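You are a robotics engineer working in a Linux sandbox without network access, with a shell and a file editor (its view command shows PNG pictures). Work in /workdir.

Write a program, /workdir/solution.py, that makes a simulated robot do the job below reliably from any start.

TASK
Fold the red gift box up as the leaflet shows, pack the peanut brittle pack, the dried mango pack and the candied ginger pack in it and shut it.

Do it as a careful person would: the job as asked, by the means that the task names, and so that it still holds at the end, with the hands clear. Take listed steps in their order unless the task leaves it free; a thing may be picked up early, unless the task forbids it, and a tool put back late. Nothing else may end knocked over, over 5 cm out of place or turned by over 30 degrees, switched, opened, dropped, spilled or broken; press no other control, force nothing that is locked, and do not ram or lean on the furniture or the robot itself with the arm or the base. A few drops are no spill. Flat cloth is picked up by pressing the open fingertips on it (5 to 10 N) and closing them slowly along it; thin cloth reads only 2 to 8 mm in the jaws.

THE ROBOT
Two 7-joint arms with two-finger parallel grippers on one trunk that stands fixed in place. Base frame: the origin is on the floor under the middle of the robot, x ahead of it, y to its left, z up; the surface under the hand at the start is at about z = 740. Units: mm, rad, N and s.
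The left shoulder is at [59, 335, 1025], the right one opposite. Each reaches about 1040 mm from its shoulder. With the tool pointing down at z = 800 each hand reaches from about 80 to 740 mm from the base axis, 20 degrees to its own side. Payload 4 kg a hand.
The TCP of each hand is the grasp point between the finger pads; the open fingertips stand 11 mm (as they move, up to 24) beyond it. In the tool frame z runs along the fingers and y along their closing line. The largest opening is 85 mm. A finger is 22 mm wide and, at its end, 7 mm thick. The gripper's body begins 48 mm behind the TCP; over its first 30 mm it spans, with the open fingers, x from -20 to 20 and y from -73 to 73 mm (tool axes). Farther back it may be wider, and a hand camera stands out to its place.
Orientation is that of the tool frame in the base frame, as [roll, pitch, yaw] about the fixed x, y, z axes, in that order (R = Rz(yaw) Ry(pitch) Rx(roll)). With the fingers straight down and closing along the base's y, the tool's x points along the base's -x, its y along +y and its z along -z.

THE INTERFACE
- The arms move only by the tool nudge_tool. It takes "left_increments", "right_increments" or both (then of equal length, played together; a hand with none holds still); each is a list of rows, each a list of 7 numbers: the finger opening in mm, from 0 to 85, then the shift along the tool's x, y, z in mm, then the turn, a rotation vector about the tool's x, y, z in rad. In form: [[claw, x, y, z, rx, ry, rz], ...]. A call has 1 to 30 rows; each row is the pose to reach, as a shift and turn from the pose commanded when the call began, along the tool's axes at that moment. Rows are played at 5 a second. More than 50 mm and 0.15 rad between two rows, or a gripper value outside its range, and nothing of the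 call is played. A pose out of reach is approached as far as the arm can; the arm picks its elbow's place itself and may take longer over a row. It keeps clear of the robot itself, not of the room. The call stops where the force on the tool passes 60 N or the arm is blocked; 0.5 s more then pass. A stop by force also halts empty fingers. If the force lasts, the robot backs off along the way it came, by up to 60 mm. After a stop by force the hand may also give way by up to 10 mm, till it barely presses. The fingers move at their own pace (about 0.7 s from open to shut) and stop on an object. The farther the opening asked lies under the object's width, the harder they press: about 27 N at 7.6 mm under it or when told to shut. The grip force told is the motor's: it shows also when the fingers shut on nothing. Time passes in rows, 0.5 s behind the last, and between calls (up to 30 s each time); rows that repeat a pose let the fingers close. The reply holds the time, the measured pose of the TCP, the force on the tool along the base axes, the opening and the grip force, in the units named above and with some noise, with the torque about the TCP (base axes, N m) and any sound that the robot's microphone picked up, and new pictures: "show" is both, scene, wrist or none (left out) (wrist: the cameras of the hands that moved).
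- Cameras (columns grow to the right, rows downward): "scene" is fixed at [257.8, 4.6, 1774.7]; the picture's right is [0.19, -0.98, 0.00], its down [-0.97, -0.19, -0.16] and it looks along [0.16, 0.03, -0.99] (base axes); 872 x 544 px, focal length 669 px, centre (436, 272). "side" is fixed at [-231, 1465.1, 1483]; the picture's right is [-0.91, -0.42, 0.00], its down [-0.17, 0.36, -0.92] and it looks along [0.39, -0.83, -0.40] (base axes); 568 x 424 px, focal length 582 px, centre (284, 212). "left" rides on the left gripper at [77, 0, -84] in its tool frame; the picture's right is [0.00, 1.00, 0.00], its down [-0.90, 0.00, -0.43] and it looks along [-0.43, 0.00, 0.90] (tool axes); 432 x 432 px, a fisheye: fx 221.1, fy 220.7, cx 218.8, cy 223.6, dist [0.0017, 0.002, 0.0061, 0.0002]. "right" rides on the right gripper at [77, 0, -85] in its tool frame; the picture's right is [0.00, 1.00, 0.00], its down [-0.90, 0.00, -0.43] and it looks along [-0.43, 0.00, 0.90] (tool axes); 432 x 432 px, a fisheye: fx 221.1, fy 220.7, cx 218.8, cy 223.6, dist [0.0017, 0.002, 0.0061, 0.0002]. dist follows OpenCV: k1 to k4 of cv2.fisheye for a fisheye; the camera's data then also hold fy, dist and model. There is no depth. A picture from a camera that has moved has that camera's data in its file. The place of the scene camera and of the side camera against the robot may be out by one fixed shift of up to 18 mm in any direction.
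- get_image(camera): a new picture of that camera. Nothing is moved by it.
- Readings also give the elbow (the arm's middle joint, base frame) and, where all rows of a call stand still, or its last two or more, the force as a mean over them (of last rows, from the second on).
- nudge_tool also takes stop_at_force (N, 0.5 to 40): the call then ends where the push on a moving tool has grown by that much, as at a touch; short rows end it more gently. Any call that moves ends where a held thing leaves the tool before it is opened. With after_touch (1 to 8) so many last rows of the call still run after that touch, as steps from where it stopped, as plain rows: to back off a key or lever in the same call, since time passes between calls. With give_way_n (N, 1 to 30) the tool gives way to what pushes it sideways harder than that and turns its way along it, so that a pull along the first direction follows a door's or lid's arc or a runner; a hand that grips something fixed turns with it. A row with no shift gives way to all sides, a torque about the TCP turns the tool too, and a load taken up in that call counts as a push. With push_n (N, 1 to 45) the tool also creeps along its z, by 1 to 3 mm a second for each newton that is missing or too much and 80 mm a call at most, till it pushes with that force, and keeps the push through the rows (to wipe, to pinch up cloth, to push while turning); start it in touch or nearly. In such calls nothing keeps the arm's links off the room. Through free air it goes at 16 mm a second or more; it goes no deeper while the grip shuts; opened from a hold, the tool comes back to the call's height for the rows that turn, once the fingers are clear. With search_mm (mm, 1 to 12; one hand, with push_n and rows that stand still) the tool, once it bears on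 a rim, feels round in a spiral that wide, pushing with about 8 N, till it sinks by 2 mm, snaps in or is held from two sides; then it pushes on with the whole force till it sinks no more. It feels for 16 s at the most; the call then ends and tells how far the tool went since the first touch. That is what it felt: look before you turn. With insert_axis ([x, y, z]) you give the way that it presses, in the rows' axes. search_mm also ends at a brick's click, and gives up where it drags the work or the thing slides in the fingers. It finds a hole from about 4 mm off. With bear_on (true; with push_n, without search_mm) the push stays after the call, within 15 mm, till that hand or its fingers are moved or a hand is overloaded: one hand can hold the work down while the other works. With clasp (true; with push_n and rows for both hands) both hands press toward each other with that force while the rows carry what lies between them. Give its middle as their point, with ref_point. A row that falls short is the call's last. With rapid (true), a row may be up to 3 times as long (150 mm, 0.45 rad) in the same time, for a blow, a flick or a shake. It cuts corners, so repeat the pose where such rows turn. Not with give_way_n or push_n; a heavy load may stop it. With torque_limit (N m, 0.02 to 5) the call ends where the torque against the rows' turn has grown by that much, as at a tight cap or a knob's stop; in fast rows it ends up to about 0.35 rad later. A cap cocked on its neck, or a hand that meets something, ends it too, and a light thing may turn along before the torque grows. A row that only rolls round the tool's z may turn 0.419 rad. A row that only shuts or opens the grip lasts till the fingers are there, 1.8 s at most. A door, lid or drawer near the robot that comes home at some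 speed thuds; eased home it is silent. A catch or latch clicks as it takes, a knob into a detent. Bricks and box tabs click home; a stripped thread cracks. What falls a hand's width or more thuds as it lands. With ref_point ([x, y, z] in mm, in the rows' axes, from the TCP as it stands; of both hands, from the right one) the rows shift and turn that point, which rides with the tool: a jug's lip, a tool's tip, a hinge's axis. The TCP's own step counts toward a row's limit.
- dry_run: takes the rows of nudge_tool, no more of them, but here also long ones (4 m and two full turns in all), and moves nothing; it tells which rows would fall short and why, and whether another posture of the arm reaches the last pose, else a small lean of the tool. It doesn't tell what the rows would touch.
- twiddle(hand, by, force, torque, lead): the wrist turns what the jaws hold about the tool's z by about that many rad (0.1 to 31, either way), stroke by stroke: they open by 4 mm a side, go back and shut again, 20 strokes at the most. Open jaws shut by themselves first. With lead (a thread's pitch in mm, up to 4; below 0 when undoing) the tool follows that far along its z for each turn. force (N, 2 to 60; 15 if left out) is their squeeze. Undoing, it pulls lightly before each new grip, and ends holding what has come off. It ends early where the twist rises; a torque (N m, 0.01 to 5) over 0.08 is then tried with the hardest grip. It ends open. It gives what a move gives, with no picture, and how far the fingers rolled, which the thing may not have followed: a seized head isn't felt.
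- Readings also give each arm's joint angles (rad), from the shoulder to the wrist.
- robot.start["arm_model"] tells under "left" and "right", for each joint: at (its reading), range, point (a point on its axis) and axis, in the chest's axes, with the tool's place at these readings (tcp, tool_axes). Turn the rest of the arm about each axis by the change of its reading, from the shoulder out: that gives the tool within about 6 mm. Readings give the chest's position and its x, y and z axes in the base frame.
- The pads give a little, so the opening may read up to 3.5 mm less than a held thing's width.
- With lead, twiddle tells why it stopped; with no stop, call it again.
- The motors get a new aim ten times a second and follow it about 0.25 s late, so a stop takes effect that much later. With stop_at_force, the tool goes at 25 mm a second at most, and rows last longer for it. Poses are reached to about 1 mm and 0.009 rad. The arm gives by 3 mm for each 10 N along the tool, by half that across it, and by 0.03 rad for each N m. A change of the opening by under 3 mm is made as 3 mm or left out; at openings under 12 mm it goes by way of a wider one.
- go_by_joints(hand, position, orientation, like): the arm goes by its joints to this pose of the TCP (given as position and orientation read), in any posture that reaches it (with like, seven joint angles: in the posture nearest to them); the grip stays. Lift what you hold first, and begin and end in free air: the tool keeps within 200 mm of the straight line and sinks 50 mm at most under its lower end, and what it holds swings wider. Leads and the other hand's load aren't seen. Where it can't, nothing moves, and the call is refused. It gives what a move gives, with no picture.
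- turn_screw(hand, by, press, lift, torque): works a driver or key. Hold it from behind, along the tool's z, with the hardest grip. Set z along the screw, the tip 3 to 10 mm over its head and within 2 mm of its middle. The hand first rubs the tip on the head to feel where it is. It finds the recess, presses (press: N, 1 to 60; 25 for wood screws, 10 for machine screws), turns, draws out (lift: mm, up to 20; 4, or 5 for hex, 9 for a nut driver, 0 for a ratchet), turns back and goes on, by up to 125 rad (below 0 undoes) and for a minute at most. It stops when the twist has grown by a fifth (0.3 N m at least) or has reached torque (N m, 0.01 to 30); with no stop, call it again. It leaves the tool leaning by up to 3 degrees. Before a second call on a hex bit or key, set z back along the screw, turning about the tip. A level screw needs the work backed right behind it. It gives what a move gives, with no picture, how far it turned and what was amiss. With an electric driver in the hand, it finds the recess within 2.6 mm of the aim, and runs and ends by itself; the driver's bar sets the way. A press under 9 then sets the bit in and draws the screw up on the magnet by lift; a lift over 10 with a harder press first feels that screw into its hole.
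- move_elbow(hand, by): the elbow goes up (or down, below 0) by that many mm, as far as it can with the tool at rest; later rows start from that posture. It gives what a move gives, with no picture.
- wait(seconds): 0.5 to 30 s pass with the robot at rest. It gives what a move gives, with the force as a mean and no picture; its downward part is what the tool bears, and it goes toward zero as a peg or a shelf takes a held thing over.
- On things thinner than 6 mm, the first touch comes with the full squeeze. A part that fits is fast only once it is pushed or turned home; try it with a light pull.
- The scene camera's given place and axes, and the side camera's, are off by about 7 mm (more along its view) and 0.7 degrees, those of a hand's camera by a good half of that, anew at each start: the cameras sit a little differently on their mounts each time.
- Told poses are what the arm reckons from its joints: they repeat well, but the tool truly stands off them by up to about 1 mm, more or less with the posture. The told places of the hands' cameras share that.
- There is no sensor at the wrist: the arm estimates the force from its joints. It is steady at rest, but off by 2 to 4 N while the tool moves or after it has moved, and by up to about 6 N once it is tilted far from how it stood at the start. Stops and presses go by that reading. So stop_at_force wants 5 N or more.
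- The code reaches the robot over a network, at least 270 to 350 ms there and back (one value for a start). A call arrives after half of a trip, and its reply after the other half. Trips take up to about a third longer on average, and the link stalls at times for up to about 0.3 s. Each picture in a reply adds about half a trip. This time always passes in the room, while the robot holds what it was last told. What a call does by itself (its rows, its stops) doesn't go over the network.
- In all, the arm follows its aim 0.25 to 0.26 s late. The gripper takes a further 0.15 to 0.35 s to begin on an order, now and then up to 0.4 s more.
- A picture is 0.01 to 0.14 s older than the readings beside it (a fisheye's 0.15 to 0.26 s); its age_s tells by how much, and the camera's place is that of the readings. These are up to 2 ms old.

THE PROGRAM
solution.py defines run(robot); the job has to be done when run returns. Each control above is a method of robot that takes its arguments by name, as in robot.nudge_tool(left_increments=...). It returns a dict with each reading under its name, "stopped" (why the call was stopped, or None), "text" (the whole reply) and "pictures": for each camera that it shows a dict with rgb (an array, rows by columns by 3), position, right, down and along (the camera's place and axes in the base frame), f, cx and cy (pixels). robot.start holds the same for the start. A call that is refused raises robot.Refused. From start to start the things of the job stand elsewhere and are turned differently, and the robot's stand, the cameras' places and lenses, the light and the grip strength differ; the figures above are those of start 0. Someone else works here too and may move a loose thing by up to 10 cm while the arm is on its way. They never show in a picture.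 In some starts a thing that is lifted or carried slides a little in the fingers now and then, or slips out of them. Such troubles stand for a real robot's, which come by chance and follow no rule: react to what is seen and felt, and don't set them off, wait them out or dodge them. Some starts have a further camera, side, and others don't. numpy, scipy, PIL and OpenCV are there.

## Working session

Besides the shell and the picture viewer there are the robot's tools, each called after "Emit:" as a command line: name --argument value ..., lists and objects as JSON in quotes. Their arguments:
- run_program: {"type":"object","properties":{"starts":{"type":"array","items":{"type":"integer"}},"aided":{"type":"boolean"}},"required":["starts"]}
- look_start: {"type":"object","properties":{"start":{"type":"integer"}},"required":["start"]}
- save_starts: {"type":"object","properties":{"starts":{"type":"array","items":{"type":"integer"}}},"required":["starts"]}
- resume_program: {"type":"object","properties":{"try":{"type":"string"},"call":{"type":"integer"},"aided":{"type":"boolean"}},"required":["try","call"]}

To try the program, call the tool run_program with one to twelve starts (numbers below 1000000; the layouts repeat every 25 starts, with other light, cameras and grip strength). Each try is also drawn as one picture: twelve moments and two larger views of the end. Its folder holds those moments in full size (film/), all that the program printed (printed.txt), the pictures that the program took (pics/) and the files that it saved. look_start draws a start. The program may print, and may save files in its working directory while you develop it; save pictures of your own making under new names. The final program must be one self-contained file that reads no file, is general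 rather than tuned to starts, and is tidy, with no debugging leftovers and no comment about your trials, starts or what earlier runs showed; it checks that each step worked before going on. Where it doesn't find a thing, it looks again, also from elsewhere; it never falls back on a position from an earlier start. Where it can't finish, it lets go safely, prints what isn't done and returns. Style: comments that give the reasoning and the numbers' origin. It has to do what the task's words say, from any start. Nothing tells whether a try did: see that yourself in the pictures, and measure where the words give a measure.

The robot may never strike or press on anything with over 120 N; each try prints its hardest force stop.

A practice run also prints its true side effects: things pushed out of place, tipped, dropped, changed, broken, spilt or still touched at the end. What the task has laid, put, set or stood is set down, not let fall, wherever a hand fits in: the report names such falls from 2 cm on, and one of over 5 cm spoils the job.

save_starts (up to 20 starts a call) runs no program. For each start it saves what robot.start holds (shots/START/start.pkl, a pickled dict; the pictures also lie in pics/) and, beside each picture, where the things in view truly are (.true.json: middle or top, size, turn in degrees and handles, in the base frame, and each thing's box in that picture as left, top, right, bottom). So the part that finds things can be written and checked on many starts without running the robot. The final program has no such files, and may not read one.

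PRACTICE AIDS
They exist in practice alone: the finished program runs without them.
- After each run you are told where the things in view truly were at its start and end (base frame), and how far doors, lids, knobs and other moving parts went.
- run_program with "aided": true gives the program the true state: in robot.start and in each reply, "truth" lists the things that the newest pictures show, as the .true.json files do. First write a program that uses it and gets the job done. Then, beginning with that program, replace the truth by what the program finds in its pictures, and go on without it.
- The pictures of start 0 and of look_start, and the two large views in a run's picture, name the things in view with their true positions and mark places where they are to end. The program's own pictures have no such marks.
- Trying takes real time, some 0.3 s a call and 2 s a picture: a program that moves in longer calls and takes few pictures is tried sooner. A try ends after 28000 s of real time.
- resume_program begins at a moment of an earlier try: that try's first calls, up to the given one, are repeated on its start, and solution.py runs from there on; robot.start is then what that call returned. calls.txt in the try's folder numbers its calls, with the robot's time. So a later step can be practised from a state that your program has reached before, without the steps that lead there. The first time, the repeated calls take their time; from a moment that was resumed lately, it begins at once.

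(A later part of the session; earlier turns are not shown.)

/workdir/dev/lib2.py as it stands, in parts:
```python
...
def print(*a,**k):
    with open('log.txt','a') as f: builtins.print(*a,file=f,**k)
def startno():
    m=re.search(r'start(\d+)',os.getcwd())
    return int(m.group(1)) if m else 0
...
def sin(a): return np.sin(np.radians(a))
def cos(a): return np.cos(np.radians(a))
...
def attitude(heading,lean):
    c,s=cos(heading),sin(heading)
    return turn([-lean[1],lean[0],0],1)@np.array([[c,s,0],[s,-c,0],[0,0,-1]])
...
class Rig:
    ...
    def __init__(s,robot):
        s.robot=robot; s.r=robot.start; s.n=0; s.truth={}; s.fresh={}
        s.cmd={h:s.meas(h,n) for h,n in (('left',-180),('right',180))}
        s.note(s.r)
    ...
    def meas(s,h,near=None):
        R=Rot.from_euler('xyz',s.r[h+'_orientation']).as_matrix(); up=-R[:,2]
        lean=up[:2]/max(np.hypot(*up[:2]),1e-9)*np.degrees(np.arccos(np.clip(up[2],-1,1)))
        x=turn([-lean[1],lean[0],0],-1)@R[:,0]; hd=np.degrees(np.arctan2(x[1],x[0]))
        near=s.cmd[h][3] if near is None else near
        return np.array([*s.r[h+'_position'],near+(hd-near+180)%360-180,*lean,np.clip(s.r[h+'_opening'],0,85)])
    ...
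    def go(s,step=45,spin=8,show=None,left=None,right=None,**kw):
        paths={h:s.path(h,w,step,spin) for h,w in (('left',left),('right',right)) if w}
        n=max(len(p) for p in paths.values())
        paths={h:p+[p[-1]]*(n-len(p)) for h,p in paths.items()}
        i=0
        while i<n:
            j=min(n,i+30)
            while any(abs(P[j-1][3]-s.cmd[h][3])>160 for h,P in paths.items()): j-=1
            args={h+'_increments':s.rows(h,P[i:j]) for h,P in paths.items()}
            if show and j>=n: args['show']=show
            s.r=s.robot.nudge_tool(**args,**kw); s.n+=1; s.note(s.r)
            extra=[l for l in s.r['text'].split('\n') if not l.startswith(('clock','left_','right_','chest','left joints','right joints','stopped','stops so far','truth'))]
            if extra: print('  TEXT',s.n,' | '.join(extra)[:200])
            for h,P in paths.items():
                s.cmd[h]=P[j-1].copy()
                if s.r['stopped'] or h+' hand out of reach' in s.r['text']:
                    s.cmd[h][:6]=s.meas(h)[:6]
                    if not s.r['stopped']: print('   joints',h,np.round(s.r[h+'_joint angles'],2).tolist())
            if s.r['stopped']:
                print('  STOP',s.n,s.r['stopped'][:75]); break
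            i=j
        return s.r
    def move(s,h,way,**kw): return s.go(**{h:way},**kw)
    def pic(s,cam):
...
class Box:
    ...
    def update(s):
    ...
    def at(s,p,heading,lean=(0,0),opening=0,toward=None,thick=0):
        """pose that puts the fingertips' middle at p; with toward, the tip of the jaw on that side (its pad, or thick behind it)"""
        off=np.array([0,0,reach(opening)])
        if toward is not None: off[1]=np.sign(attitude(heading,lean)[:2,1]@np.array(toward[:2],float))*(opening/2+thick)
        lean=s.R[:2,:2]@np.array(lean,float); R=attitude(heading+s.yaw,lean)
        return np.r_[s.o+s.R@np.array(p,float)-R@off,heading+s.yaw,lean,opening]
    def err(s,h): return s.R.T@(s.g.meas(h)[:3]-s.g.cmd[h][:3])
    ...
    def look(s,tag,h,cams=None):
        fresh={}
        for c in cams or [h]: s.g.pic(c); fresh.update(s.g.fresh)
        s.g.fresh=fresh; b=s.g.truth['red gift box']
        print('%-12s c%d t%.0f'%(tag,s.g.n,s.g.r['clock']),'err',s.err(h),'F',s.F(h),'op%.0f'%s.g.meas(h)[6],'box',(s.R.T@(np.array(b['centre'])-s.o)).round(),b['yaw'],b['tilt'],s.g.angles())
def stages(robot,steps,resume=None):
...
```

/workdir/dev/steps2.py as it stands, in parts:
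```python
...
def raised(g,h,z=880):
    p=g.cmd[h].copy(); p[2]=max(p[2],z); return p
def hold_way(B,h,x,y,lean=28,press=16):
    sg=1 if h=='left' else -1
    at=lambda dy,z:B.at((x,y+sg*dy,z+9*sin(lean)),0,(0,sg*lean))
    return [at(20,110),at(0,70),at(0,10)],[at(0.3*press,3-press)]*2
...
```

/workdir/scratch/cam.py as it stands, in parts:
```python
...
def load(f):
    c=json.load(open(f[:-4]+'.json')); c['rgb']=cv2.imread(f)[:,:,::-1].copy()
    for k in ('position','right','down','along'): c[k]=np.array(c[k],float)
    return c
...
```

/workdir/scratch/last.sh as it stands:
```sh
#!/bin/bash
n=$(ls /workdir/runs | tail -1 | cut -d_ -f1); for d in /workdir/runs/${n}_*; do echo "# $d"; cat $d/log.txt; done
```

Emit:
run_program --starts '[3,28,53]' --aided true

```text
start 3: the program ran to its end; ended at 52 s after 28 calls; force stops 0; side effects: gift box is still touched; picture: runs/012_start3/film.png
truly, at the start (base frame, mm): red gift box middle [492.0, 104.0, 741.0], turned 179.0 degrees; peanut brittle pack middle [470.0, -300.0, 758.0], turned -119.0 degrees; red gift box inside top [492.0, 102.0, 743.0], turned 179.0 degrees; dried mango pack middle [539.0, -338.0, 758.0], turned -119.0 degrees; candied ginger pack middle [607.0, -376.0, 758.0], turned -119.0 degrees; sweets board middle [539.0, -338.0, 744.0], turned -119.0 degrees; red gift box lid flap middle [486.0, -175.0, 741.0], turned to 0.0 degrees (shut 90.0, open 0.0); red gift box left lid wing middle [593.0, -92.0, 741.0], turned to 0.0 degrees (shut 90.0, open 0.0); red gift box lid middle [488.0, -87.0, 741.0], turned to -0.0 degrees (shut 90.0, open 0.0); red gift box right side middle [377.0, 107.0, 741.0], turned to 0.0 degrees (shut 90.0, open 0.0); red gift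 box back wall middle [490.0, 6.0, 741.0], turned to -0.0 degrees (shut 90.0, open 0.0); red gift box front wall middle [495.0, 202.0, 741.0], turned to -0.0 degrees (shut 90.0, open 0.0); red gift box right back ear middle [375.0, 9.0, 741.0], turned to 0.0 degrees (shut 90.0, open 0.0); red gift box right front ear middle [379.0, 207.0, 741.0], turned to -0.0 degrees (shut 90.0, open 0.0); red gift box wall top middle [495.0, 230.0, 741.0], turned to -0.0 degrees (shut 90.0, open 0.0); red gift box right lid wing middle [383.0, -88.0, 741.0], turned to 0.0 degrees (shut 90.0, open 0.0)
truly, at the end (base frame, mm): red gift box middle [475.0, 103.0, 741.0], turned -179.0 degrees; peanut brittle pack middle [470.0, -300.0, 758.0], turned -119.0 degrees; red gift box inside top [475.0, 101.0, 743.0], turned -179.0 degrees; dried mango pack middle [539.0, -338.0, 758.0], turned -119.0 degrees; candied ginger pack middle [607.0, -376.0, 758.0], turned -119.0 degrees; red gift box left side middle [590.0, 104.0, 742.0], turned to 1.0 degrees (shut 90.0, open 0.0); red gift box back wall middle [476.0, 5.0, 741.0], turned to -0.0 degrees (shut 90.0, open 0.0); red gift box left front ear middle [589.0, 204.0, 742.0], turned to -0.0 degrees (shut 90.0, open 0.0); red gift box right side middle [359.0, 102.0, 742.0], turned to 0.0 degrees (shut 90.0, open 0.0); red gift box left back ear middle [591.0, 7.0, 742.0], turned to 0.0 degrees (shut 90.0, open 0.0); red gift box right back ear middle [360.0, 4.0, 742.0], turned to 0.0 degrees (shut 90.0, open 0.0); red gift box front wall middle [474.0, 201.0, 742.0], turned to 0.0 degrees (shut 90.0, open 0.0); red gift box lid middle [477.0, -88.0, 741.0], turned to 0.0 degrees (shut 90.0, open 0.0); red gift box wall top middle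 [473.0, 229.0, 742.0], turned to -0.0 degrees (shut 90.0, open 0.0); red gift box inner wall middle [473.0, 256.0, 742.0], turned to -0.0 degrees (shut 90.0, open 0.0); red gift box right front ear middle [358.0, 202.0, 742.0], turned to 0.0 degrees (shut 90.0, open 0.0)
truly, parts that move: red gift box lid flap turns from 90 (shut) to 0 (open) degrees: 0 at the start, 0 to 0 on the way, 0 at the end; red gift box left lid wing turns from 90 (shut) to 0 (open) degrees: 0 at the start, 0 to 0 on the way, 0 at the end; red gift box lid turns from 90 (shut) to 0 (open) degrees: -0 at the start, -0 to -0 on the way, 0 at the end; red gift box right side turns from 90 (shut) to 0 (open) degrees: 0 at the start, 0 to 0 on the way, 0 at the end; red gift box back wall turns from 90 (shut) to 0 (open) degrees: -0 at the start, -0 to -0 on the way, -0 at the end; red gift box front wall turns from 90 (shut) to 0 (open) degrees: -0 at the start, -0 to -0 on the way, 0 at the end; red gift box right back ear turns from 90 (shut) to 0 (open) degrees: 0 at the start, 0 to 0 on the way, 0 at the end; red gift box right front ear turns from 90 (shut) to 0 (open) degrees: -0 at the start, -0 to -0 on the way, 0 at the end

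start 28: the program crashed; ended at 3 s after 2 calls; force stops 0; side effects: none; picture: runs/012_start28/film.png
truly, at the start (base frame, mm): red gift box middle [492.0, 104.0, 741.0], turned 179.0 degrees; peanut brittle pack middle [471.0, -300.0, 758.0], turned -119.0 degrees; red gift box inside top [492.0, 103.0, 743.0], turned 179.0 degrees; dried mango pack middle [539.0, -338.0, 758.0], turned -119.0 degrees; candied ginger pack middle [607.0, -376.0, 758.0], turned -119.0 degrees; red gift box left side middle [608.0, 102.0, 741.0], turned to 0.0 degrees (shut 90.0, open 0.0); red gift box front wall middle [495.0, 203.0, 741.0], turned to -0.0 degrees (shut 90.0, open 0.0); red gift box back wall middle [490.0, 6.0, 741.0], turned to -0.0 degrees (shut 90.0, open 0.0); red gift box left front ear middle [610.0, 202.0, 741.0], turned to -0.0 degrees (shut 90.0, open 0.0); red gift box wall top middle [495.0, 230.0, 741.0], turned to -0.0 degrees (shut 90.0, open 0.0); red gift box left back ear middle [606.0, 4.0, 741.0], turned to 0.0 degrees (shut 90.0, open 0.0); red gift box inner wall middle [496.0, 257.0, 741.0], turned to 0.0 degrees (shut 90.0, open 0.0); red gift box right side middle [377.0, 107.0, 741.0], turned to 0.0 degrees (shut 90.0, open 0.0); sweets board middle [539.0, -338.0, 744.0], turned -119.0 degrees; red gift box right front ear middle [379.0, 207.0, 741.0], turned to -0.0 degrees (shut 90.0, open 0.0); red gift box right back ear middle [375.0, 9.0, 741.0], turned to 0.0 degrees (shut 90.0, open 0.0)
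truly, at the end (base frame, mm): red gift box middle [492.0, 104.0, 741.0], turned 179.0 degrees; peanut brittle pack middle [471.0, -300.0, 758.0], turned -119.0 degrees; red gift box inside top [492.0, 103.0, 743.0], turned 179.0 degrees; dried mango pack middle [539.0, -338.0, 758.0], turned -119.0 degrees; candied ginger pack middle [607.0, -376.0, 758.0], turned -119.0 degrees; red gift box left side middle [608.0, 102.0, 741.0], turned to 0.0 degrees (shut 90.0, open 0.0); red gift box left front ear middle [610.0, 202.0, 741.0], turned to -0.0 degrees (shut 90.0, open 0.0); red gift box front wall middle [495.0, 203.0, 741.0], turned to -0.0 degrees (shut 90.0, open 0.0); red gift box wall top middle [495.0, 230.0, 741.0], turned to -0.0 degrees (shut 90.0, open 0.0); red gift box left back ear middle [606.0, 4.0, 741.0], turned to 0.0 degrees (shut 90.0, open 0.0); red gift box back wall middle [490.0, 6.0, 741.0], turned to -0.0 degrees (shut 90.0, open 0.0); red gift box inner wall middle [496.0, 257.0, 741.0], turned to 0.0 degrees (shut 90.0, open 0.0); sweets board middle [539.0, -338.0, 744.0], turned -119.0 degrees; red gift box lid flap middle [486.0, -175.0, 741.0], turned to 0.0 degrees (shut 90.0, open 0.0); gift box leaflet middle [814.0, 19.0, 873.0], turned -98.0 degrees; red gift box right side middle [377.0, 107.0, 741.0], turned to 0.0 degrees (shut 90.0, open 0.0)
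truly, parts that move: red gift box left side turns from 90 (shut) to 0 (open) degrees: 0 at the start, 0 to 0 on the way, 0 at the end; red gift box front wall turns from 90 (shut) to 0 (open) degrees: -0 at the start, -0 to -0 on the way, -0 at the end; red gift box back wall turns from 90 (shut) to 0 (open) degrees: -0 at the start, -0 to -0 on the way, -0 at the end; red gift box left front ear turns from 90 (shut) to 0 (open) degrees: -0 at the start, -0 to -0 on the way, -0 at the end; red gift box wall top turns from 90 (shut) to 0 (open) degrees: -0 at the start, -0 to -0 on the way, -0 at the end; red gift box left back ear turns from 90 (shut) to 0 (open) degrees: 0 at the start, 0 to 0 on the way, 0 at the end; red gift box inner wall turns from 90 (shut) to 0 (open) degrees: 0 at the start, 0 to 0 on the way, 0 at the end; red gift box right side turns from 90 (shut) to 0 (open) degrees: 0 at the start, 0 to 0 on the way, 0 at the end
Traceback (most recent call last):
  File "solution.py", line 197, in run
    stages(robot,[trials])
    ~~~~~~^^^^^^^^^^^^^^^^
  File "solution.py", line 105, in stages
    print('==',f.__name__,'after call',g.n,time.strftime('%H:%M:%S')); f(g,B)
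                                                                       ~^^^^^
  File "solution.py", line 184, in trials
    g.go(left=[B.at((120,60,220),0),B.at((150,25,120),90)],right=[B.at((0,-200,220),0,(0,-28))]+a)
    ~~~~^^^^^^^^^^^^^^^^^^^^^^^^^^^^^^^^^^^^^^^^^^^^^^^^^^^^^^^^^^^^^^^^^^^^^^^^^^^^^^^^^^^^^^^^^^
  File "solution.py", line 54, in go
    s.r=s.robot.nudge_tool(**args,**kw); s.n+=1; s.note(s.r)
        ~~~~~~~~~~~~~~~~~~^^^^^^^^^^^^^
Refused: row 1 steps farther than a row can; nothing moved

start 53: the program crashed; ended at 3 s after 2 calls; force stops 0; side effects: none; picture: runs/012_start53/film.png
truly, at the start (base frame, mm): red gift box middle [492.0, 104.0, 741.0], turned 179.0 degrees; peanut brittle pack middle [470.0, -300.0, 758.0], turned -119.0 degrees; red gift box inside top [492.0, 102.0, 743.0], turned 179.0 degrees; dried mango pack middle [539.0, -338.0, 758.0], turned -119.0 degrees; candied ginger pack middle [607.0, -376.0, 758.0], turned -119.0 degrees; sweets board middle [539.0, -338.0, 744.0], turned -119.0 degrees; red gift box left side middle [608.0, 102.0, 741.0], turned to 0.0 degrees (shut 90.0, open 0.0); red gift box back wall middle [490.0, 6.0, 741.0], turned to -0.0 degrees (shut 90.0, open 0.0); red gift box left back ear middle [606.0, 4.0, 741.0], turned to 0.0 degrees (shut 90.0, open 0.0); red gift box front wall middle [495.0, 202.0, 741.0], turned to -0.0 degrees (shut 90.0, open 0.0); red gift box left front ear middle [610.0, 201.0, 741.0], turned to -0.0 degrees (shut 90.0, open 0.0); red gift box wall top middle [495.0, 230.0, 741.0], turned to -0.0 degrees (shut 90.0, open 0.0); red gift box right side middle [377.0, 107.0, 741.0], turned to 0.0 degrees (shut 90.0, open 0.0); red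 gift box inner wall middle [496.0, 257.0, 741.0], turned to 0.0 degrees (shut 90.0, open 0.0); red gift box right back ear middle [375.0, 9.0, 741.0], turned to 0.0 degrees (shut 90.0, open 0.0); red gift box lid middle [488.0, -87.0, 741.0], turned to -0.0 degrees (shut 90.0, open 0.0)
truly, at the end (base frame, mm): red gift box middle [492.0, 104.0, 741.0], turned 179.0 degrees; peanut brittle pack middle [470.0, -300.0, 758.0], turned -119.0 degrees; red gift box inside top [492.0, 102.0, 743.0], turned 179.0 degrees; dried mango pack middle [539.0, -338.0, 758.0], turned -119.0 degrees; candied ginger pack middle [607.0, -376.0, 758.0], turned -119.0 degrees; red gift box left side middle [608.0, 102.0, 741.0], turned to 0.0 degrees (shut 90.0, open 0.0); sweets board middle [539.0, -338.0, 744.0], turned -119.0 degrees; red gift box left front ear middle [610.0, 201.0, 741.0], turned to -0.0 degrees (shut 90.0, open 0.0); red gift box front wall middle [495.0, 202.0, 741.0], turned to -0.0 degrees (shut 90.0, open 0.0); red gift box left back ear middle [606.0, 4.0, 741.0], turned to 0.0 degrees (shut 90.0, open 0.0); red gift box lid flap middle [486.0, -175.0, 741.0], turned to 0.0 degrees (shut 90.0, open 0.0); red gift box wall top middle [495.0, 230.0, 741.0], turned to -0.0 degrees (shut 90.0, open 0.0); red gift box back wall middle [490.0, 6.0, 741.0], turned to -0.0 degrees (shut 90.0, open 0.0); red gift box inner wall middle [496.0, 257.0, 741.0], turned to 0.0 degrees (shut 90.0, open 0.0); gift box leaflet middle [814.0, 18.0, 873.0], turned -98.0 degrees; red gift box right side middle [377.0, 107.0, 741.0], turned to 0.0 degrees (shut 90.0, open 0.0)
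truly, parts that move: red gift box left side turns from 90 (shut) to 0 (open) degrees: 0 at the start, 0 to 0 on the way, 0 at the end; red gift box back wall turns from 90 (shut) to 0 (open) degrees: -0 at the start, -0 to -0 on the way, -0 at the end; red gift box left back ear turns from 90 (shut) to 0 (open) degrees: 0 at the start, 0 to 0 on the way, 0 at the end; red gift box front wall turns from 90 (shut) to 0 (open) degrees: -0 at the start, -0 to -0 on the way, -0 at the end; red gift box left front ear turns from 90 (shut) to 0 (open) degrees: -0 at the start, -0 to -0 on the way, -0 at the end; red gift box wall top turns from 90 (shut) to 0 (open) degrees: -0 at the start, -0 to -0 on the way, -0 at the end; red gift box right side turns from 90 (shut) to 0 (open) degrees: 0 at the start, 0 to 0 on the way, 0 at the end; red gift box inner wall turns from 90 (shut) to 0 (open) degrees: 0 at the start, 0 to 0 on the way, 0 at the end
Traceback (most recent call last):
  File "solution.py", line 197, in run
    stages(robot,[trials])
    ~~~~~~^^^^^^^^^^^^^^^^
  File "solution.py", line 105, in stages
    print('==',f.__name__,'after call',g.n,time.strftime('%H:%M:%S')); f(g,B)
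                                                                       ~^^^^^
  File "solution.py", line 184, in trials
    g.go(left=[B.at((120,60,220),0),B.at((150,25,120),90)],right=[B.at((0,-200,220),0,(0,-28))]+a)
    ~~~~^^^^^^^^^^^^^^^^^^^^^^^^^^^^^^^^^^^^^^^^^^^^^^^^^^^^^^^^^^^^^^^^^^^^^^^^^^^^^^^^^^^^^^^^^^
  File "solution.py", line 54, in go
    s.r=s.robot.nudge_tool(**args,**kw); s.n+=1; s.note(s.r)
        ~~~~~~~~~~~~~~~~~~^^^^^^^^^^^^^
Refused: row 1 steps farther than a row can; nothing moved
```

```bash
/workdir/scratch/last.sh
```

```text
# /workdir/runs/012_start28
== trials after call 0 18:27:03
  TEXT 1 right hand out of reach, approached as far as the arm can: row 9 (row 9: joint 6, 7 at its end (1 is at the shoulder); short by 10.0 mm and 0.105 rad)
   joints right [0.77, 1.03, 2.01, 1.6, -1.06, 2.05, -3.06]
# /workdir/runs/012_start3
== trials after call 0 18:27:02
hold         c4 t10 err [ 0.9  5.3 19.8] F [-3.1 -2.5 34.9] op0 box [-0. -0.  1.] 179.0 0 
op 0 sd -1 lean 0 pre 4 err [1.3 0.3 2. ] F [5.5 0.  0.8]              c7 t17 err [-0.   0.5 -0.2] F [ 0.6 -0.4 -0.6] op0 box [ 1. -0.  1.] 179.0 0 
op 0 sd -1 lean 0 pre 8 err [4.8 0.9 2.1] F [ 9.  -0.6 -0.4]              c11 t24 err [ 4.   0.9 -0.1] F [ 7.5  0.4 -4.3] op0 box [ 0. -0.  1.] 179.0 0 Fs=11
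op 0 sd -1 lean 0 pre 13 err [8.4 1.1 3.5] F [14.   1.1 -1.5]              c15 t30 err [7.1 1.7 1.4] F [12.2  0.7 -3.7] op0 box [-1. -0.  1.] 179.0 0 Fs=13
  STOP 18 stopped in row 4 (left hand): the held thing left the tool; the commanded p
op 80 sd 1 lean 0 pre 4 err [3.6 0.8 2.5] F [6.6 0.3 0.6]              c19 t37 err [0. 0. 0.] F [-0.1 -0.4 -1. ] op80 box [ 0. -0.  1.] 179.0 0 
  STOP 22 stopped in row 4 (left hand): the held thing left the tool; the commanded p
op 80 sd 1 lean 0 pre 8 err [3.5 0.9 2.6] F [6.1 1.6 3. ]              c23 t44 err [0. 0. 0.] F [-0.1 -0.  -2.2] op80 box [-5. -0.  1.] 180.0 0 
op 80 sd 1 lean 0 pre 13 err [2.8 0.4 2.3] F [ 4.6 -0.2  2.7]              c27 t50 err [-0.1 -0.3 -0.6] F [-0.6  0.4 -2.2] op80 box [-12.  -1.   1.] -179.0 0 
== end after call 28 18:29:46
# /workdir/runs/012_start53
== trials after call 0 18:27:03
  TEXT 1 right hand out of reach, approached as far as the arm can: row 9 (row 9: joint 6, 7 at its end (1 is at the shoulder); short by 12.0 mm and 0.14 rad)
   joints right [0.76, 1.11, 1.99, 1.6, -1.15, 2.05, -3.06]
```

```bash
cd /workdir; python3 -c "
import pickle,numpy as np
np.set_printoptions(precision=2,suppress=True,linewidth=170)
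for s in range(30):
    d=pickle.load(open(f'shots/{s}/start.pkl','rb'))
    print(s,np.array(d['left_position']).round(),np.array(d['left_joint angles']),np.array(d['right_position']).round(),np.array(d['right_joint angles']), list(d['pictures']) if s>=25 else '')
print(d['arm_model']['right']); print(d['chest position'],d['chest axes'])
"
```

```text
0 [ 484.  246. 1022.] [-0.17  0.37 -0.52  1.54  0.18  1.28  2.77] [ 525. -140. 1018.] [ 0.03  0.56 -0.63  1.29  0.32  1.39  2.5 ] 
1 [526. 136. 996.] [ 0.03  0.59 -0.64  1.33  0.35  1.33  2.47] [ 472. -271. 1064.] [-0.66  0.58 -1.37  1.48  0.57  1.54  2.45] 
2 [ 487.  240. 1013.] [-0.2   0.4  -0.58  1.54  0.22  1.27  2.72] [ 506. -198.  987.] [-0.25  0.57 -0.87  1.5   0.44  1.28  2.47] 
3 [ 448.  104. 1077.] [ 0.26  0.36 -0.41  1.34  0.14  1.46  2.49] [ 546. -317.  973.] [-0.57  0.73 -1.11  1.44  0.65  1.37  2.58] 
4 [491. 390. 984.] [ 0.38  0.41  0.75  1.65 -0.3   1.2  -2.7 ] [ 374.  -39. 1057.] [ 0.66  0.29 -0.12  1.48  0.04  1.37  2.37] 
5 [ 497.  220. 1022.] [-0.13  0.42 -0.56  1.48  0.23  1.31  2.69] [ 440. -133. 1052.] [-0.01  0.37 -0.7   1.47  0.24  1.39  2.44] 
6 [ 436.  146. 1079.] [-0.05  0.34 -0.72  1.43  0.22  1.46  2.48] [ 494. -227. 1008.] [-0.43  0.58 -1.09  1.52  0.52  1.36  2.44] 
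7 [497. 220. 974.] [-0.26  0.51 -0.77  1.58  0.37  1.2   2.56] [ 496. -222. 1060.] [-0.41  0.55 -1.11  1.38  0.49  1.51  2.47] 
8 [ 502.  209. 1004.] [-0.16  0.47 -0.65  1.49  0.29  1.28  2.62] [ 494. -227.  993.] [-0.41  0.59 -1.06  1.55  0.52  1.32  2.44] 
9 [ 430.  162. 1065.] [ 0.05  0.27 -0.49  1.51  0.13  1.39  2.59] [ 415. -199. 1076.] [-0.45  0.32 -1.08  1.56  0.28  1.44  2.49] 
10 [ 503.  206. 1033.] [-0.16  0.46 -0.68  1.42  0.29  1.37  2.62] [ 485. -244. 1036.] [-0.55  0.63 -1.31  1.49  0.61  1.48  2.38] 
11 [498. 217. 973.] [-0.15  0.48 -0.6   1.57  0.28  1.18  2.63] [ 470. -274. 1011.] [-0.68  0.69 -1.44  1.61  0.69  1.46  2.32] 
12 [ 440.  131. 1069.] [ 0.12  0.33 -0.52  1.43  0.16  1.42  2.51] [ 483. -249.  994.] [-0.41  0.49 -0.91  1.6   0.4   1.25  2.58] 
13 [ 543.   22. 1074.] [ 0.44  0.69 -0.32  0.81  0.2   1.67  2.47] [ 468. -418. 1069.] [ 0.49  0.35  1.    1.51 -0.29  1.44 -2.62] 
14 [ 429.  165. 1057.] [ 0.05  0.27 -0.49  1.54  0.13  1.36  2.59] [ 422. -182. 1072.] [-0.34  0.33 -0.99  1.53  0.28  1.43  2.47] 
15 [ 446.  114. 1035.] [ 0.13  0.39 -0.55  1.47  0.21  1.34  2.44] [ 515. -358.  977.] [ 0.69  0.67  1.29  1.6  -0.65  1.38 -2.46] 
16 [562. 277. 976.] [-0.42  0.72 -1.    1.36  0.6   1.37  2.56] [ 494. -226.  989.] [-0.38  0.56 -0.97  1.55  0.47  1.28  2.48] 
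17 [ 558.  416. 1033.] [ 0.32  0.58  0.89  1.28 -0.44  1.48 -2.62] [ 374.  -42. 1077.] [ 0.64  0.28 -0.13  1.43  0.04  1.43  2.37] 
18 [ 438.  140. 1079.] [ 0.09  0.31 -0.53  1.42  0.16  1.45  2.53] [ 531. -334. 1011.] [-0.65  0.68 -1.18  1.42  0.63  1.45  2.62] 
19 [ 507.  195. 1008.] [-0.13  0.49 -0.67  1.45  0.31  1.31  2.58] [ 500. -214. 1005.] [-0.35  0.57 -1.    1.49  0.49  1.35  2.45] 
20 [ 426.  173. 1066.] [-0.09  0.28 -0.66  1.53  0.17  1.39  2.57] [ 496. -222. 1022.] [-0.35  0.52 -0.95  1.48  0.42  1.36  2.52] 
21 [ 526.  136. 1007.] [ 0.04  0.58 -0.63  1.31  0.33  1.36  2.48] [ 481. -252. 1017.] [-0.44  0.47 -0.94  1.55  0.39  1.32  2.59] 
22 [ 469.  274. 1028.] [-0.64  0.54 -1.23  1.58  0.51  1.39  2.51] [ 520. -160.  984.] [-0.09  0.59 -0.75  1.41  0.41  1.29  2.45] 
23 [460.  32. 980.] [ 0.43  0.53 -0.34  1.4   0.18  1.24  2.35] [ 514. -383. 1060.] [ 0.55  0.49  1.1   1.4  -0.44  1.5  -2.62] 
24 [ 507.  196. 1054.] [-0.15  0.47 -0.71  1.34  0.3   1.44  2.59] [ 544. -312.  994.] [-0.55  0.69 -1.09  1.41  0.61  1.4   2.61] 
25 [ 496.  221. 1030.] [-0.45  0.63 -1.23  1.45  0.59  1.47  2.37] [ 528. -127. 1011.] [ 0.04  0.59 -0.66  1.28  0.35  1.39  2.46] ['scene', 'right', 'left', 'side']
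26 [ 520.  156. 1019.] [ 0.07  0.51 -0.48  1.33  0.23  1.35  2.6 ] [ 482. -251. 1004.] [-0.43  0.48 -0.93  1.58  0.39  1.28  2.58] ['scene', 'right', 'left', 'side']
27 [ 470.  273. 1072.] [-0.54  0.41 -1.01  1.46  0.34  1.46  2.67] [ 504. -202. 1034.] [-0.24  0.51 -0.85  1.4   0.39  1.4   2.53] ['scene', 'right', 'left', 'side']
28 [ 532.  111. 1012.] [ 0.13  0.6  -0.57  1.24  0.31  1.4   2.48] [ 479. -382. 1060.] [ 0.71  0.48  1.31  1.52 -0.46  1.49 -2.53] ['scene', 'right', 'left', 'side']
29 [ 464.  284. 1066.] [ 2.35 -0.78  1.39  1.55  0.78  1.71  2.24] [ 449.  -98. 1060.] [ 0.26  0.38 -0.41  1.38  0.15  1.42  2.47] ['scene', 'right', 'left', 'side']
{'at': [0.25848, 0.37891, -0.41452, 1.37759, 0.15149, 1.41581, 2.47121], 'range': [[-3.05433, 3.05433], [-2.19911, 2.19911], [-3.05433, 3.05433], [0.03491, 2.53073], [-3.05433, 3.05433], [-2.04204, 2.04204], [-3.05433, 3.05433]], 'point': [[60.0, -330.0, -128.4], [61.4, -335.2, 0.0], [138.3, -321.5, 195.5], [209.7, -296.5, 391.9], [367.3, -163.6, 360.7], [449.3, -98.5, 344.4], [449.2, -98.3, 176.9]], 'axis': [[0.0, 0.0, 1.0], [-0.2556, 0.9668, 0.0], [-0.3577, -0.0946, -0.929], [-0.5957, 0.7893, 0.149], [-0.7745, -0.6136, 0.154], [-0.621, 0.7838, -0.0001], [-0.0003, -0.0001, 1.0]], 'slides': [False, False, False, False, False, False, False], 'tcp': [449.2, -98.3, 34.9], 'tool_axes': [[-1.0, 0.0004, -0.0003], [0.0004, 1.0, 0.0001], [0.0003, 0.0001, -1.0]]}
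[0.1, 0.0, 1024.9] [[1.0, 0.0, 0.0], [0.0, 1.0, 0.0], [0.0, 0.0, 1.0]]
```

```bash
cd /workdir
python3 - <<'E'
import re
s=open('dev/lib2.py').read()
s=s.replace("s.cmd={h:s.meas(h,n) for h,n in (('left',-180),('right',180))}","s.cmd={h:s.meas(h,n*np.sign(s.r[h+'_joint angles'][6])) for h,n in (('left',-180),('right',180))}")
s=s.replace("""                    if not s.r['stopped']: print('   joints',h,np.round(s.r[h+'_joint angles'],2).tolist())
""","""                    if not s.r['stopped']: print('   joints',h,np.round(s.r[h+'_joint angles'],2).tolist()); s.r['stopped']='out of reach'
""")
s=s.replace("    def move(s,h,way","""    def home(s,h,p):
        o=Rot.from_matrix(attitude(p[3],p[4:6])).as_euler('xyz')
        s.r=s.robot.go_by_joints(hand=h,position=[float(v) for v in p[:3]],orientation=[float(v) for v in o],like=[0,0.4,0,1.5,0,1.3,0]); s.n+=1
        s.cmd[h]=np.r_[p[:6],s.cmd[h][6]]; print('home',h,s.r['clock'],s.meas(h),s.joints(h))
    def joints(s,h): return np.round(s.r[h+'_joint angles'],1).tolist()
    def move(s,h,way""")
open('dev/lib2.py','w').write(s)
E
cat > dev/e5.py <<'E'
def trials(g,B):
    v=startno()//25
    g.home('left',np.array([450,300,1000,0,0,0,85.])); g.home('right',np.array([450,-200,1000,0,0,0,85.]))
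    a,b=hold_way(B,'right',-20,-30,press=20)
    g.go(left=[B.at((150,25,120),90)],right=[B.at((0,-200,220),0,(0,-28))]+a)
    g.go(right=b); B.look('hold','right',['left']); print(g.joints('left'),g.joints('right'))
    h='left'
    for op,thick,sd,lean,hd in [[(80,0,1,5,90)],[(40,0,1,8,90)]][v]:
        for pre in (4,8,12):
            B.update()
            T=lambda u,z:B.at((91.5+u,25,z+0.7),hd,(lean,0),op,(sd,0),thick)
            g.move(h,[T(56,20),T(56,6),T(56,-1),T(56,-1),T(48.2-pre/2,-1.5),T(48.2-pre,-2),T(48.2-pre,-2),T(48.2-pre,-2)],step=15)
            e,F=B.err(h),B.F(h)
            g.move(h,[T(48.2-pre,z) for z in (0,2,4,6,8,9,9)])
            print('op',op,'sd',sd,'lean',lean,'pre',pre,'err',e,'F',F,end=' '); B.look('',h)
            g.move(h,[T(50,9),T(56,20)])
def front(g,B):
    h='left'; v=startno()//25
    T=lambda y,z,lean=0:B.at((0,y,z),0,(0,lean),0,(0,-1),6.5)
    g.move(h,[raised(g,h,860),T(184,80),T(184,20)]); B.look('front',h,['scene']); B.update()
    L=50; arc=lambda a,r,dz=0:T(125.5+r*cos(a),dz+r*sin(a)); pre=[7,11][v]
    g.move(h,[T(184,6),T(184,-0.5),T(184,-0.5),arc(0,L-3,-1.5),arc(0,L-pre,-2),arc(0,L-pre,-2),arc(0,L-pre,-2)],step=12); B.look('pre',h)
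    g.move(h,[arc(a,L-pre,-2) for a in range(5,16,5)],step=12); B.look('lift15',h)
    g.move(h,[arc(a,L-pre,-2) for a in range(20,36,5)],step=12); B.look('lift35',h)
    g.move(h,[arc(a,L-pre,-2) for a in range(40,61,5)],step=12); B.look('lift60',h)
    g.move(h,[T(172,35),T(184,25),T(184,4)],step=14); B.look('rest',h)
def run(robot):
    stages(robot,[trials,front])
E
cat dev/lib2.py dev/steps2.py dev/e5.py > solution.py
```

```text
(no output)
```

Emit:
run_program --starts '[3,28]' --aided true

```text
start 3: the program ran to its end; ended at 61 s after 29 calls; force stops 0; side effects: gift box is still touched; picture: runs/013_start3/film.png
truly, at the start (base frame, mm): red gift box middle [492.0, 104.0, 741.0], turned 179.0 degrees; peanut brittle pack middle [470.0, -300.0, 758.0], turned -119.0 degrees; red gift box inside top [492.0, 102.0, 743.0], turned 179.0 degrees; dried mango pack middle [539.0, -338.0, 758.0], turned -119.0 degrees; candied ginger pack middle [607.0, -376.0, 758.0], turned -119.0 degrees; sweets board middle [539.0, -338.0, 744.0], turned -119.0 degrees; red gift box lid flap middle [486.0, -175.0, 741.0], turned to 0.0 degrees (shut 90.0, open 0.0); red gift box left lid wing middle [593.0, -92.0, 741.0], turned to 0.0 degrees (shut 90.0, open 0.0); red gift box lid middle [488.0, -87.0, 741.0], turned to -0.0 degrees (shut 90.0, open 0.0); red gift box right side middle [377.0, 107.0, 741.0], turned to 0.0 degrees (shut 90.0, open 0.0); red gift box back wall middle [490.0, 6.0, 741.0], turned to -0.0 degrees (shut 90.0, open 0.0); red gift box front wall middle [495.0, 202.0, 741.0], turned to -0.0 degrees (shut 90.0, open 0.0); red gift box right back ear middle [375.0, 9.0, 741.0], turned to 0.0 degrees (shut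 90.0, open 0.0); red gift box right front ear middle [379.0, 207.0, 741.0], turned to -0.0 degrees (shut 90.0, open 0.0); red gift box wall top middle [495.0, 230.0, 741.0], turned to -0.0 degrees (shut 90.0, open 0.0); red gift box right lid wing middle [383.0, -88.0, 741.0], turned to 0.0 degrees (shut 90.0, open 0.0)
truly, at the end (base frame, mm): red gift box middle [491.0, 104.0, 741.0], turned 180.0 degrees; peanut brittle pack middle [470.0, -300.0, 758.0], turned -119.0 degrees; red gift box inside top [491.0, 102.0, 743.0], turned 180.0 degrees; dried mango pack middle [539.0, -338.0, 758.0], turned -119.0 degrees; candied ginger pack middle [607.0, -376.0, 758.0], turned -119.0 degrees; red gift box inner wall middle [493.0, 255.0, 750.0], turned to 8.1 degrees (shut 90.0, open 0.0); red gift box back wall middle [491.0, 6.0, 742.0], turned to 0.0 degrees (shut 90.0, open 0.0); red gift box wall top middle [492.0, 230.0, 743.0], turned to 8.8 degrees (shut 90.0, open 0.0); red gift box front wall middle [492.0, 202.0, 742.0], turned to 0.6 degrees (shut 90.0, open 0.0); red gift box right side middle [376.0, 105.0, 742.0], turned to 0.0 degrees (shut 90.0, open 0.0); red gift box right back ear middle [375.0, 7.0, 742.0], turned to 0.0 degrees (shut 90.0, open 0.0); red gift box left side middle [607.0, 103.0, 742.0], turned to 0.0 degrees (shut 90.0, open 0.0); red gift box left back ear middle [606.0, 5.0, 742.0], turned to 0.0 degrees (shut 90.0, open 0.0); red gift box right front ear middle [377.0, 205.0, 742.0], turned to 0.0 degrees (shut 90.0, open 0.0); red gift box lid middle [490.0, -87.0, 742.0], turned to -0.0 degrees (shut 90.0, open 0.0); red gift box left front ear middle [608.0, 203.0, 742.0], turned to 0.0 degrees (shut 90.0, open 0.0)
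truly, parts that move: red gift box lid flap turns from 90 (shut) to 0 (open) degrees: 0 at the start, 0 to 0 on the way, 0 at the end; red gift box left lid wing turns from 90 (shut) to 0 (open) degrees: 0 at the start, 0 to 0 on the way, 0 at the end; red gift box lid turns from 90 (shut) to 0 (open) degrees: -0 at the start, -0 to -0 on the way, -0 at the end; red gift box right side turns from 90 (shut) to 0 (open) degrees: 0 at the start, 0 to 0 on the way, 0 at the end; red gift box back wall turns from 90 (shut) to 0 (open) degrees: -0 at the start, -0 to -0 on the way, 0 at the end; red gift box front wall turns from 90 (shut) to 0 (open) degrees: -0 at the start, -0 to 4.5 on the way, 0.6 at the end; red gift box right back ear turns from 90 (shut) to 0 (open) degrees: 0 at the start, 0 to 0 on the way, 0 at the end; red gift box right front ear turns from 90 (shut) to 0 (open) degrees: -0 at the start, -0 to -0 on the way, 0 at the end

start 28: the program ran to its end; ended at 57 s after 29 calls; force stops 0; side effects: gift box is still touched; picture: runs/013_start28/film.png
truly, at the start (base frame, mm): red gift box middle [492.0, 104.0, 741.0], turned 179.0 degrees; peanut brittle pack middle [471.0, -300.0, 758.0], turned -119.0 degrees; red gift box inside top [492.0, 103.0, 743.0], turned 179.0 degrees; dried mango pack middle [539.0, -338.0, 758.0], turned -119.0 degrees; candied ginger pack middle [607.0, -376.0, 758.0], turned -119.0 degrees; red gift box left side middle [608.0, 102.0, 741.0], turned to 0.0 degrees (shut 90.0, open 0.0); red gift box front wall middle [495.0, 203.0, 741.0], turned to -0.0 degrees (shut 90.0, open 0.0); red gift box back wall middle [490.0, 6.0, 741.0], turned to -0.0 degrees (shut 90.0, open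 0.0); red gift box left front ear middle [610.0, 202.0, 741.0], turned to -0.0 degrees (shut 90.0, open 0.0); red gift box wall top middle [495.0, 230.0, 741.0], turned to -0.0 degrees (shut 90.0, open 0.0); red gift box left back ear middle [606.0, 4.0, 741.0], turned to 0.0 degrees (shut 90.0, open 0.0); red gift box inner wall middle [496.0, 257.0, 741.0], turned to 0.0 degrees (shut 90.0, open 0.0); red gift box right side middle [377.0, 107.0, 741.0], turned to 0.0 degrees (shut 90.0, open 0.0); sweets board middle [539.0, -338.0, 744.0], turned -119.0 degrees; red gift box right front ear middle [379.0, 207.0, 741.0], turned to -0.0 degrees (shut 90.0, open 0.0); red gift box right back ear middle [375.0, 9.0, 741.0], turned to 0.0 degrees (shut 90.0, open 0.0)
truly, at the end (base frame, mm): red gift box middle [491.0, 103.0, 741.0], turned 180.0 degrees; peanut brittle pack middle [471.0, -300.0, 758.0], turned -119.0 degrees; red gift box inside top [491.0, 102.0, 743.0], turned 180.0 degrees; dried mango pack middle [539.0, -338.0, 758.0], turned -119.0 degrees; candied ginger pack middle [607.0, -376.0, 758.0], turned -119.0 degrees; red gift box inner wall middle [492.0, 255.0, 748.0], turned to 14.0 degrees (shut 90.0, open 0.0); red gift box back wall middle [491.0, 5.0, 742.0], turned to 0.0 degrees (shut 90.0, open 0.0); red gift box wall top middle [492.0, 229.0, 742.0], turned to 1.6 degrees (shut 90.0, open 0.0); red gift box front wall middle [492.0, 202.0, 742.0], turned to 0.2 degrees (shut 90.0, open 0.0); red gift box right side middle [376.0, 104.0, 742.0], turned to 0.0 degrees (shut 90.0, open 0.0); red gift box right back ear middle [375.0, 6.0, 742.0], turned to 0.0 degrees (shut 90.0, open 0.0); red gift box left side middle [607.0, 103.0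, 742.0], turned to 0.0 degrees (shut 90.0, open 0.0); red gift box left back ear middle [606.0, 5.0, 742.0], turned to 0.0 degrees (shut 90.0, open 0.0); red gift box right front ear middle [377.0, 204.0, 742.0], turned to 0.0 degrees (shut 90.0, open 0.0); red gift box lid middle [490.0, -88.0, 742.0], turned to -0.0 degrees (shut 90.0, open 0.0); red gift box left front ear middle [608.0, 202.0, 742.0], turned to 0.0 degrees (shut 90.0, open 0.0)
truly, parts that move: red gift box left side turns from 90 (shut) to 0 (open) degrees: 0 at the start, 0 to 11.9 on the way, 0 at the end; red gift box front wall turns from 90 (shut) to 0 (open) degrees: -0 at the start, -0 to 1.2 on the way, 0.2 at the end; red gift box back wall turns from 90 (shut) to 0 (open) degrees: -0 at the start, -0 to -0 on the way, 0 at the end; red gift box left front ear turns from 90 (shut) to 0 (open) degrees: -0 at the start, -0 to -0 on the way, 0 at the end; red gift box wall top turns from 90 (shut) to 0 (open) degrees: -0 at the start, -0 to 14.8 on the way, 1.6 at the end; red gift box left back ear turns from 90 (shut) to 0 (open) degrees: 0 at the start, 0 to 0 on the way, 0 at the end; red gift box inner wall turns from 90 (shut) to 0 (open) degrees: 0 at the start, 0 to 36.6 on the way, 14 at the end; red gift box right side turns from 90 (shut) to 0 (open) degrees: 0 at the start, 0 to 0 on the way, 0 at the end
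```

```bash
/workdir/scratch/last.sh
```

```text
# /workdir/runs/013_start28
== trials after call 0 18:32:34
home left 8.4 [ 449.9  299.6 1000.2   -0.1    0.1   -0.3   85. ] [-0.1, 0.3, -0.2, 1.7, 0.1, 1.2, -0.1]
home right 15.8 [ 450.6 -199.9 1000.3   -0.     0.2   -0.    85. ] [0.3, 0.3, 0.0, 1.7, -0.0, 1.2, -0.3]
hold         c5 t20 err [ 0.4  3.9 15.5] F [-4.2 -1.  25.8] op0 box [-0. -0.  1.] 179.0 0 
[0.4, 0.9, 0.2, 1.0, -0.1, 1.2, -1.8] [0.3, 0.9, -0.3, 1.8, -0.6, 0.3, 0.1]
op 40 sd 1 lean 8 pre 4 err [ 2.4 -0.2  2.5] F [ 3.8 -1.1  3.5]              c8 t26 err [ 1.6  0.1 -0.6] F [ 5.8 -0.2 -1.8] op41 box [-0. -0.  1.] 179.0 0 Fs=9
op 40 sd 1 lean 8 pre 8 err [6.  0.1 2.4] F [ 9.5 -0.3  1.9]              c12 t33 err [4.5 0.6 0.6] F [ 8.6 -0.6 -2.3] op42 box [-0.  1.  1.] 179.0 0 Fs=11
op 40 sd 1 lean 8 pre 12 err [7.  1.6 3.4] F [11.9  0.6  0.1]              c16 t39 err [5.9 1.7 1.2] F [10.6 -0.  -1.5] op42 box [-1.  0.  1.] 180.0 0 Fs=12
== front after call 17 18:34:30
front        c19 t45 err [-1.2 -0.6 -0.1] F [-0.4 -0.6  0.3] op0 box [-1.  0.  1.] 180.0 0 
pre          c21 t48 err [0.1 7.9 1.8] F [ 0.4 11.9  5.8] op0 box [ 0. -0.  1.] 180.0 0 
lift15       c23 t50 err [0.2 7.9 0.3] F [ 2.9 11.6  0.1] op0 box [ 0. -1.  1.] 180.0 0 iw=4 wt=4
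lift35       c25 t52 err [0.5 8.9 1. ] F [ 1.4 13.9  2.9] op0 box [ 0. -1.  1.] 180.0 0 iw=12 wt=12
lift60       c27 t54 err [0.7 8.3 4.7] F [-0.  13.4 11.5] op0 box [ 0. -2.  1.] 180.0 0 iw=37 wt=15
rest         c29 t56 err [-0.5  0.3  0.1] F [ 0.4 -1.5  0.6] op0 box [ 0. -2.  1.] 180.0 0 iw=14 wt=2
== end after call 29 18:35:48
# /workdir/runs/013_start3
== trials after call 0 18:32:36
home left 8.5 [ 450.3  300.1 1000.1   -0.2   -0.2   -0.2   85. ] [-0.1, 0.3, -0.2, 1.7, 0.1, 1.2, -0.1]
home right 17.8 [ 449.9 -199.8 1000.2    0.    -0.     0.2   85. ] [0.3, 0.3, -0.0, 1.7, 0.0, 1.2, -0.3]
hold         c5 t22 err [ 0.8  3.4 15.9] F [-2.6 -2.3 27.7] op0 box [-0. -0.  1.] 179.0 0 
[0.4, 0.9, 0.1, 1.0, -0.1, 1.2, -1.8] [0.3, 0.9, -0.3, 1.8, -0.6, 0.3, 0.1]
op 80 sd 1 lean 5 pre 4 err [2.6 0.1 1.5] F [ 7.   0.1 -0.6]              c8 t29 err [-0.7 -0.8  0.4] F [-0.7  0.9 -1.2] op80 box [ 1. -0.  1.] 179.0 0 
op 80 sd 1 lean 5 pre 8 err [ 6.  -0.   1.9] F [10.5 -0.5 -1.9]              c12 t36 err [4.3 0.5 0.5] F [ 9.2  0.3 -3.8] op82 box [-1.  1.  1.] 179.0 0 Fs=12
op 80 sd 1 lean 5 pre 12 err [8.1 1.6 3.1] F [13.1  0.  -1. ]              c16 t42 err [6.4 1.9 1.8] F [11.8 -0.6 -3.8] op82 box [-1.  0.  1.] 180.0 0 Fs=14
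== front after call 17 18:34:47
front        c19 t48 err [-0.9 -0.1  0. ] F [ 1.  -0.5 -0.7] op0 box [-1.  0.  1.] 180.0 0 
pre          c21 t51 err [-0.1  4.9  1.8] F [-1.4  8.5  3.6] op0 box [ 0. -0.  1.] 180.0 0 
lift15       c23 t53 err [-0.3  5.3  0.4] F [ 0.8  8.6 -1.7] op0 box [ 0. -0.  1.] 180.0 0 fw=3 iw=2 wt=3
lift35       c25 t55 err [-0.   7.2  0.6] F [-1.9 12.3 -0.4] op0 box [ 0. -1.  1.] 180.0 0 fw=4 iw=9 wt=10
lift60       c27 t58 err [0.2 6.8 3.5] F [-1.1 11.4  6. ] op0 box [ 0. -1.  1.] 180.0 0 iw=25 wt=27
rest         c29 t60 err [-0.6  0.1 -0.2] F [-0.4  0.6  0.8] op0 box [ 0. -1.  1.] 180.0 0 iw=8 wt=9
== end after call 29 18:35:57
```

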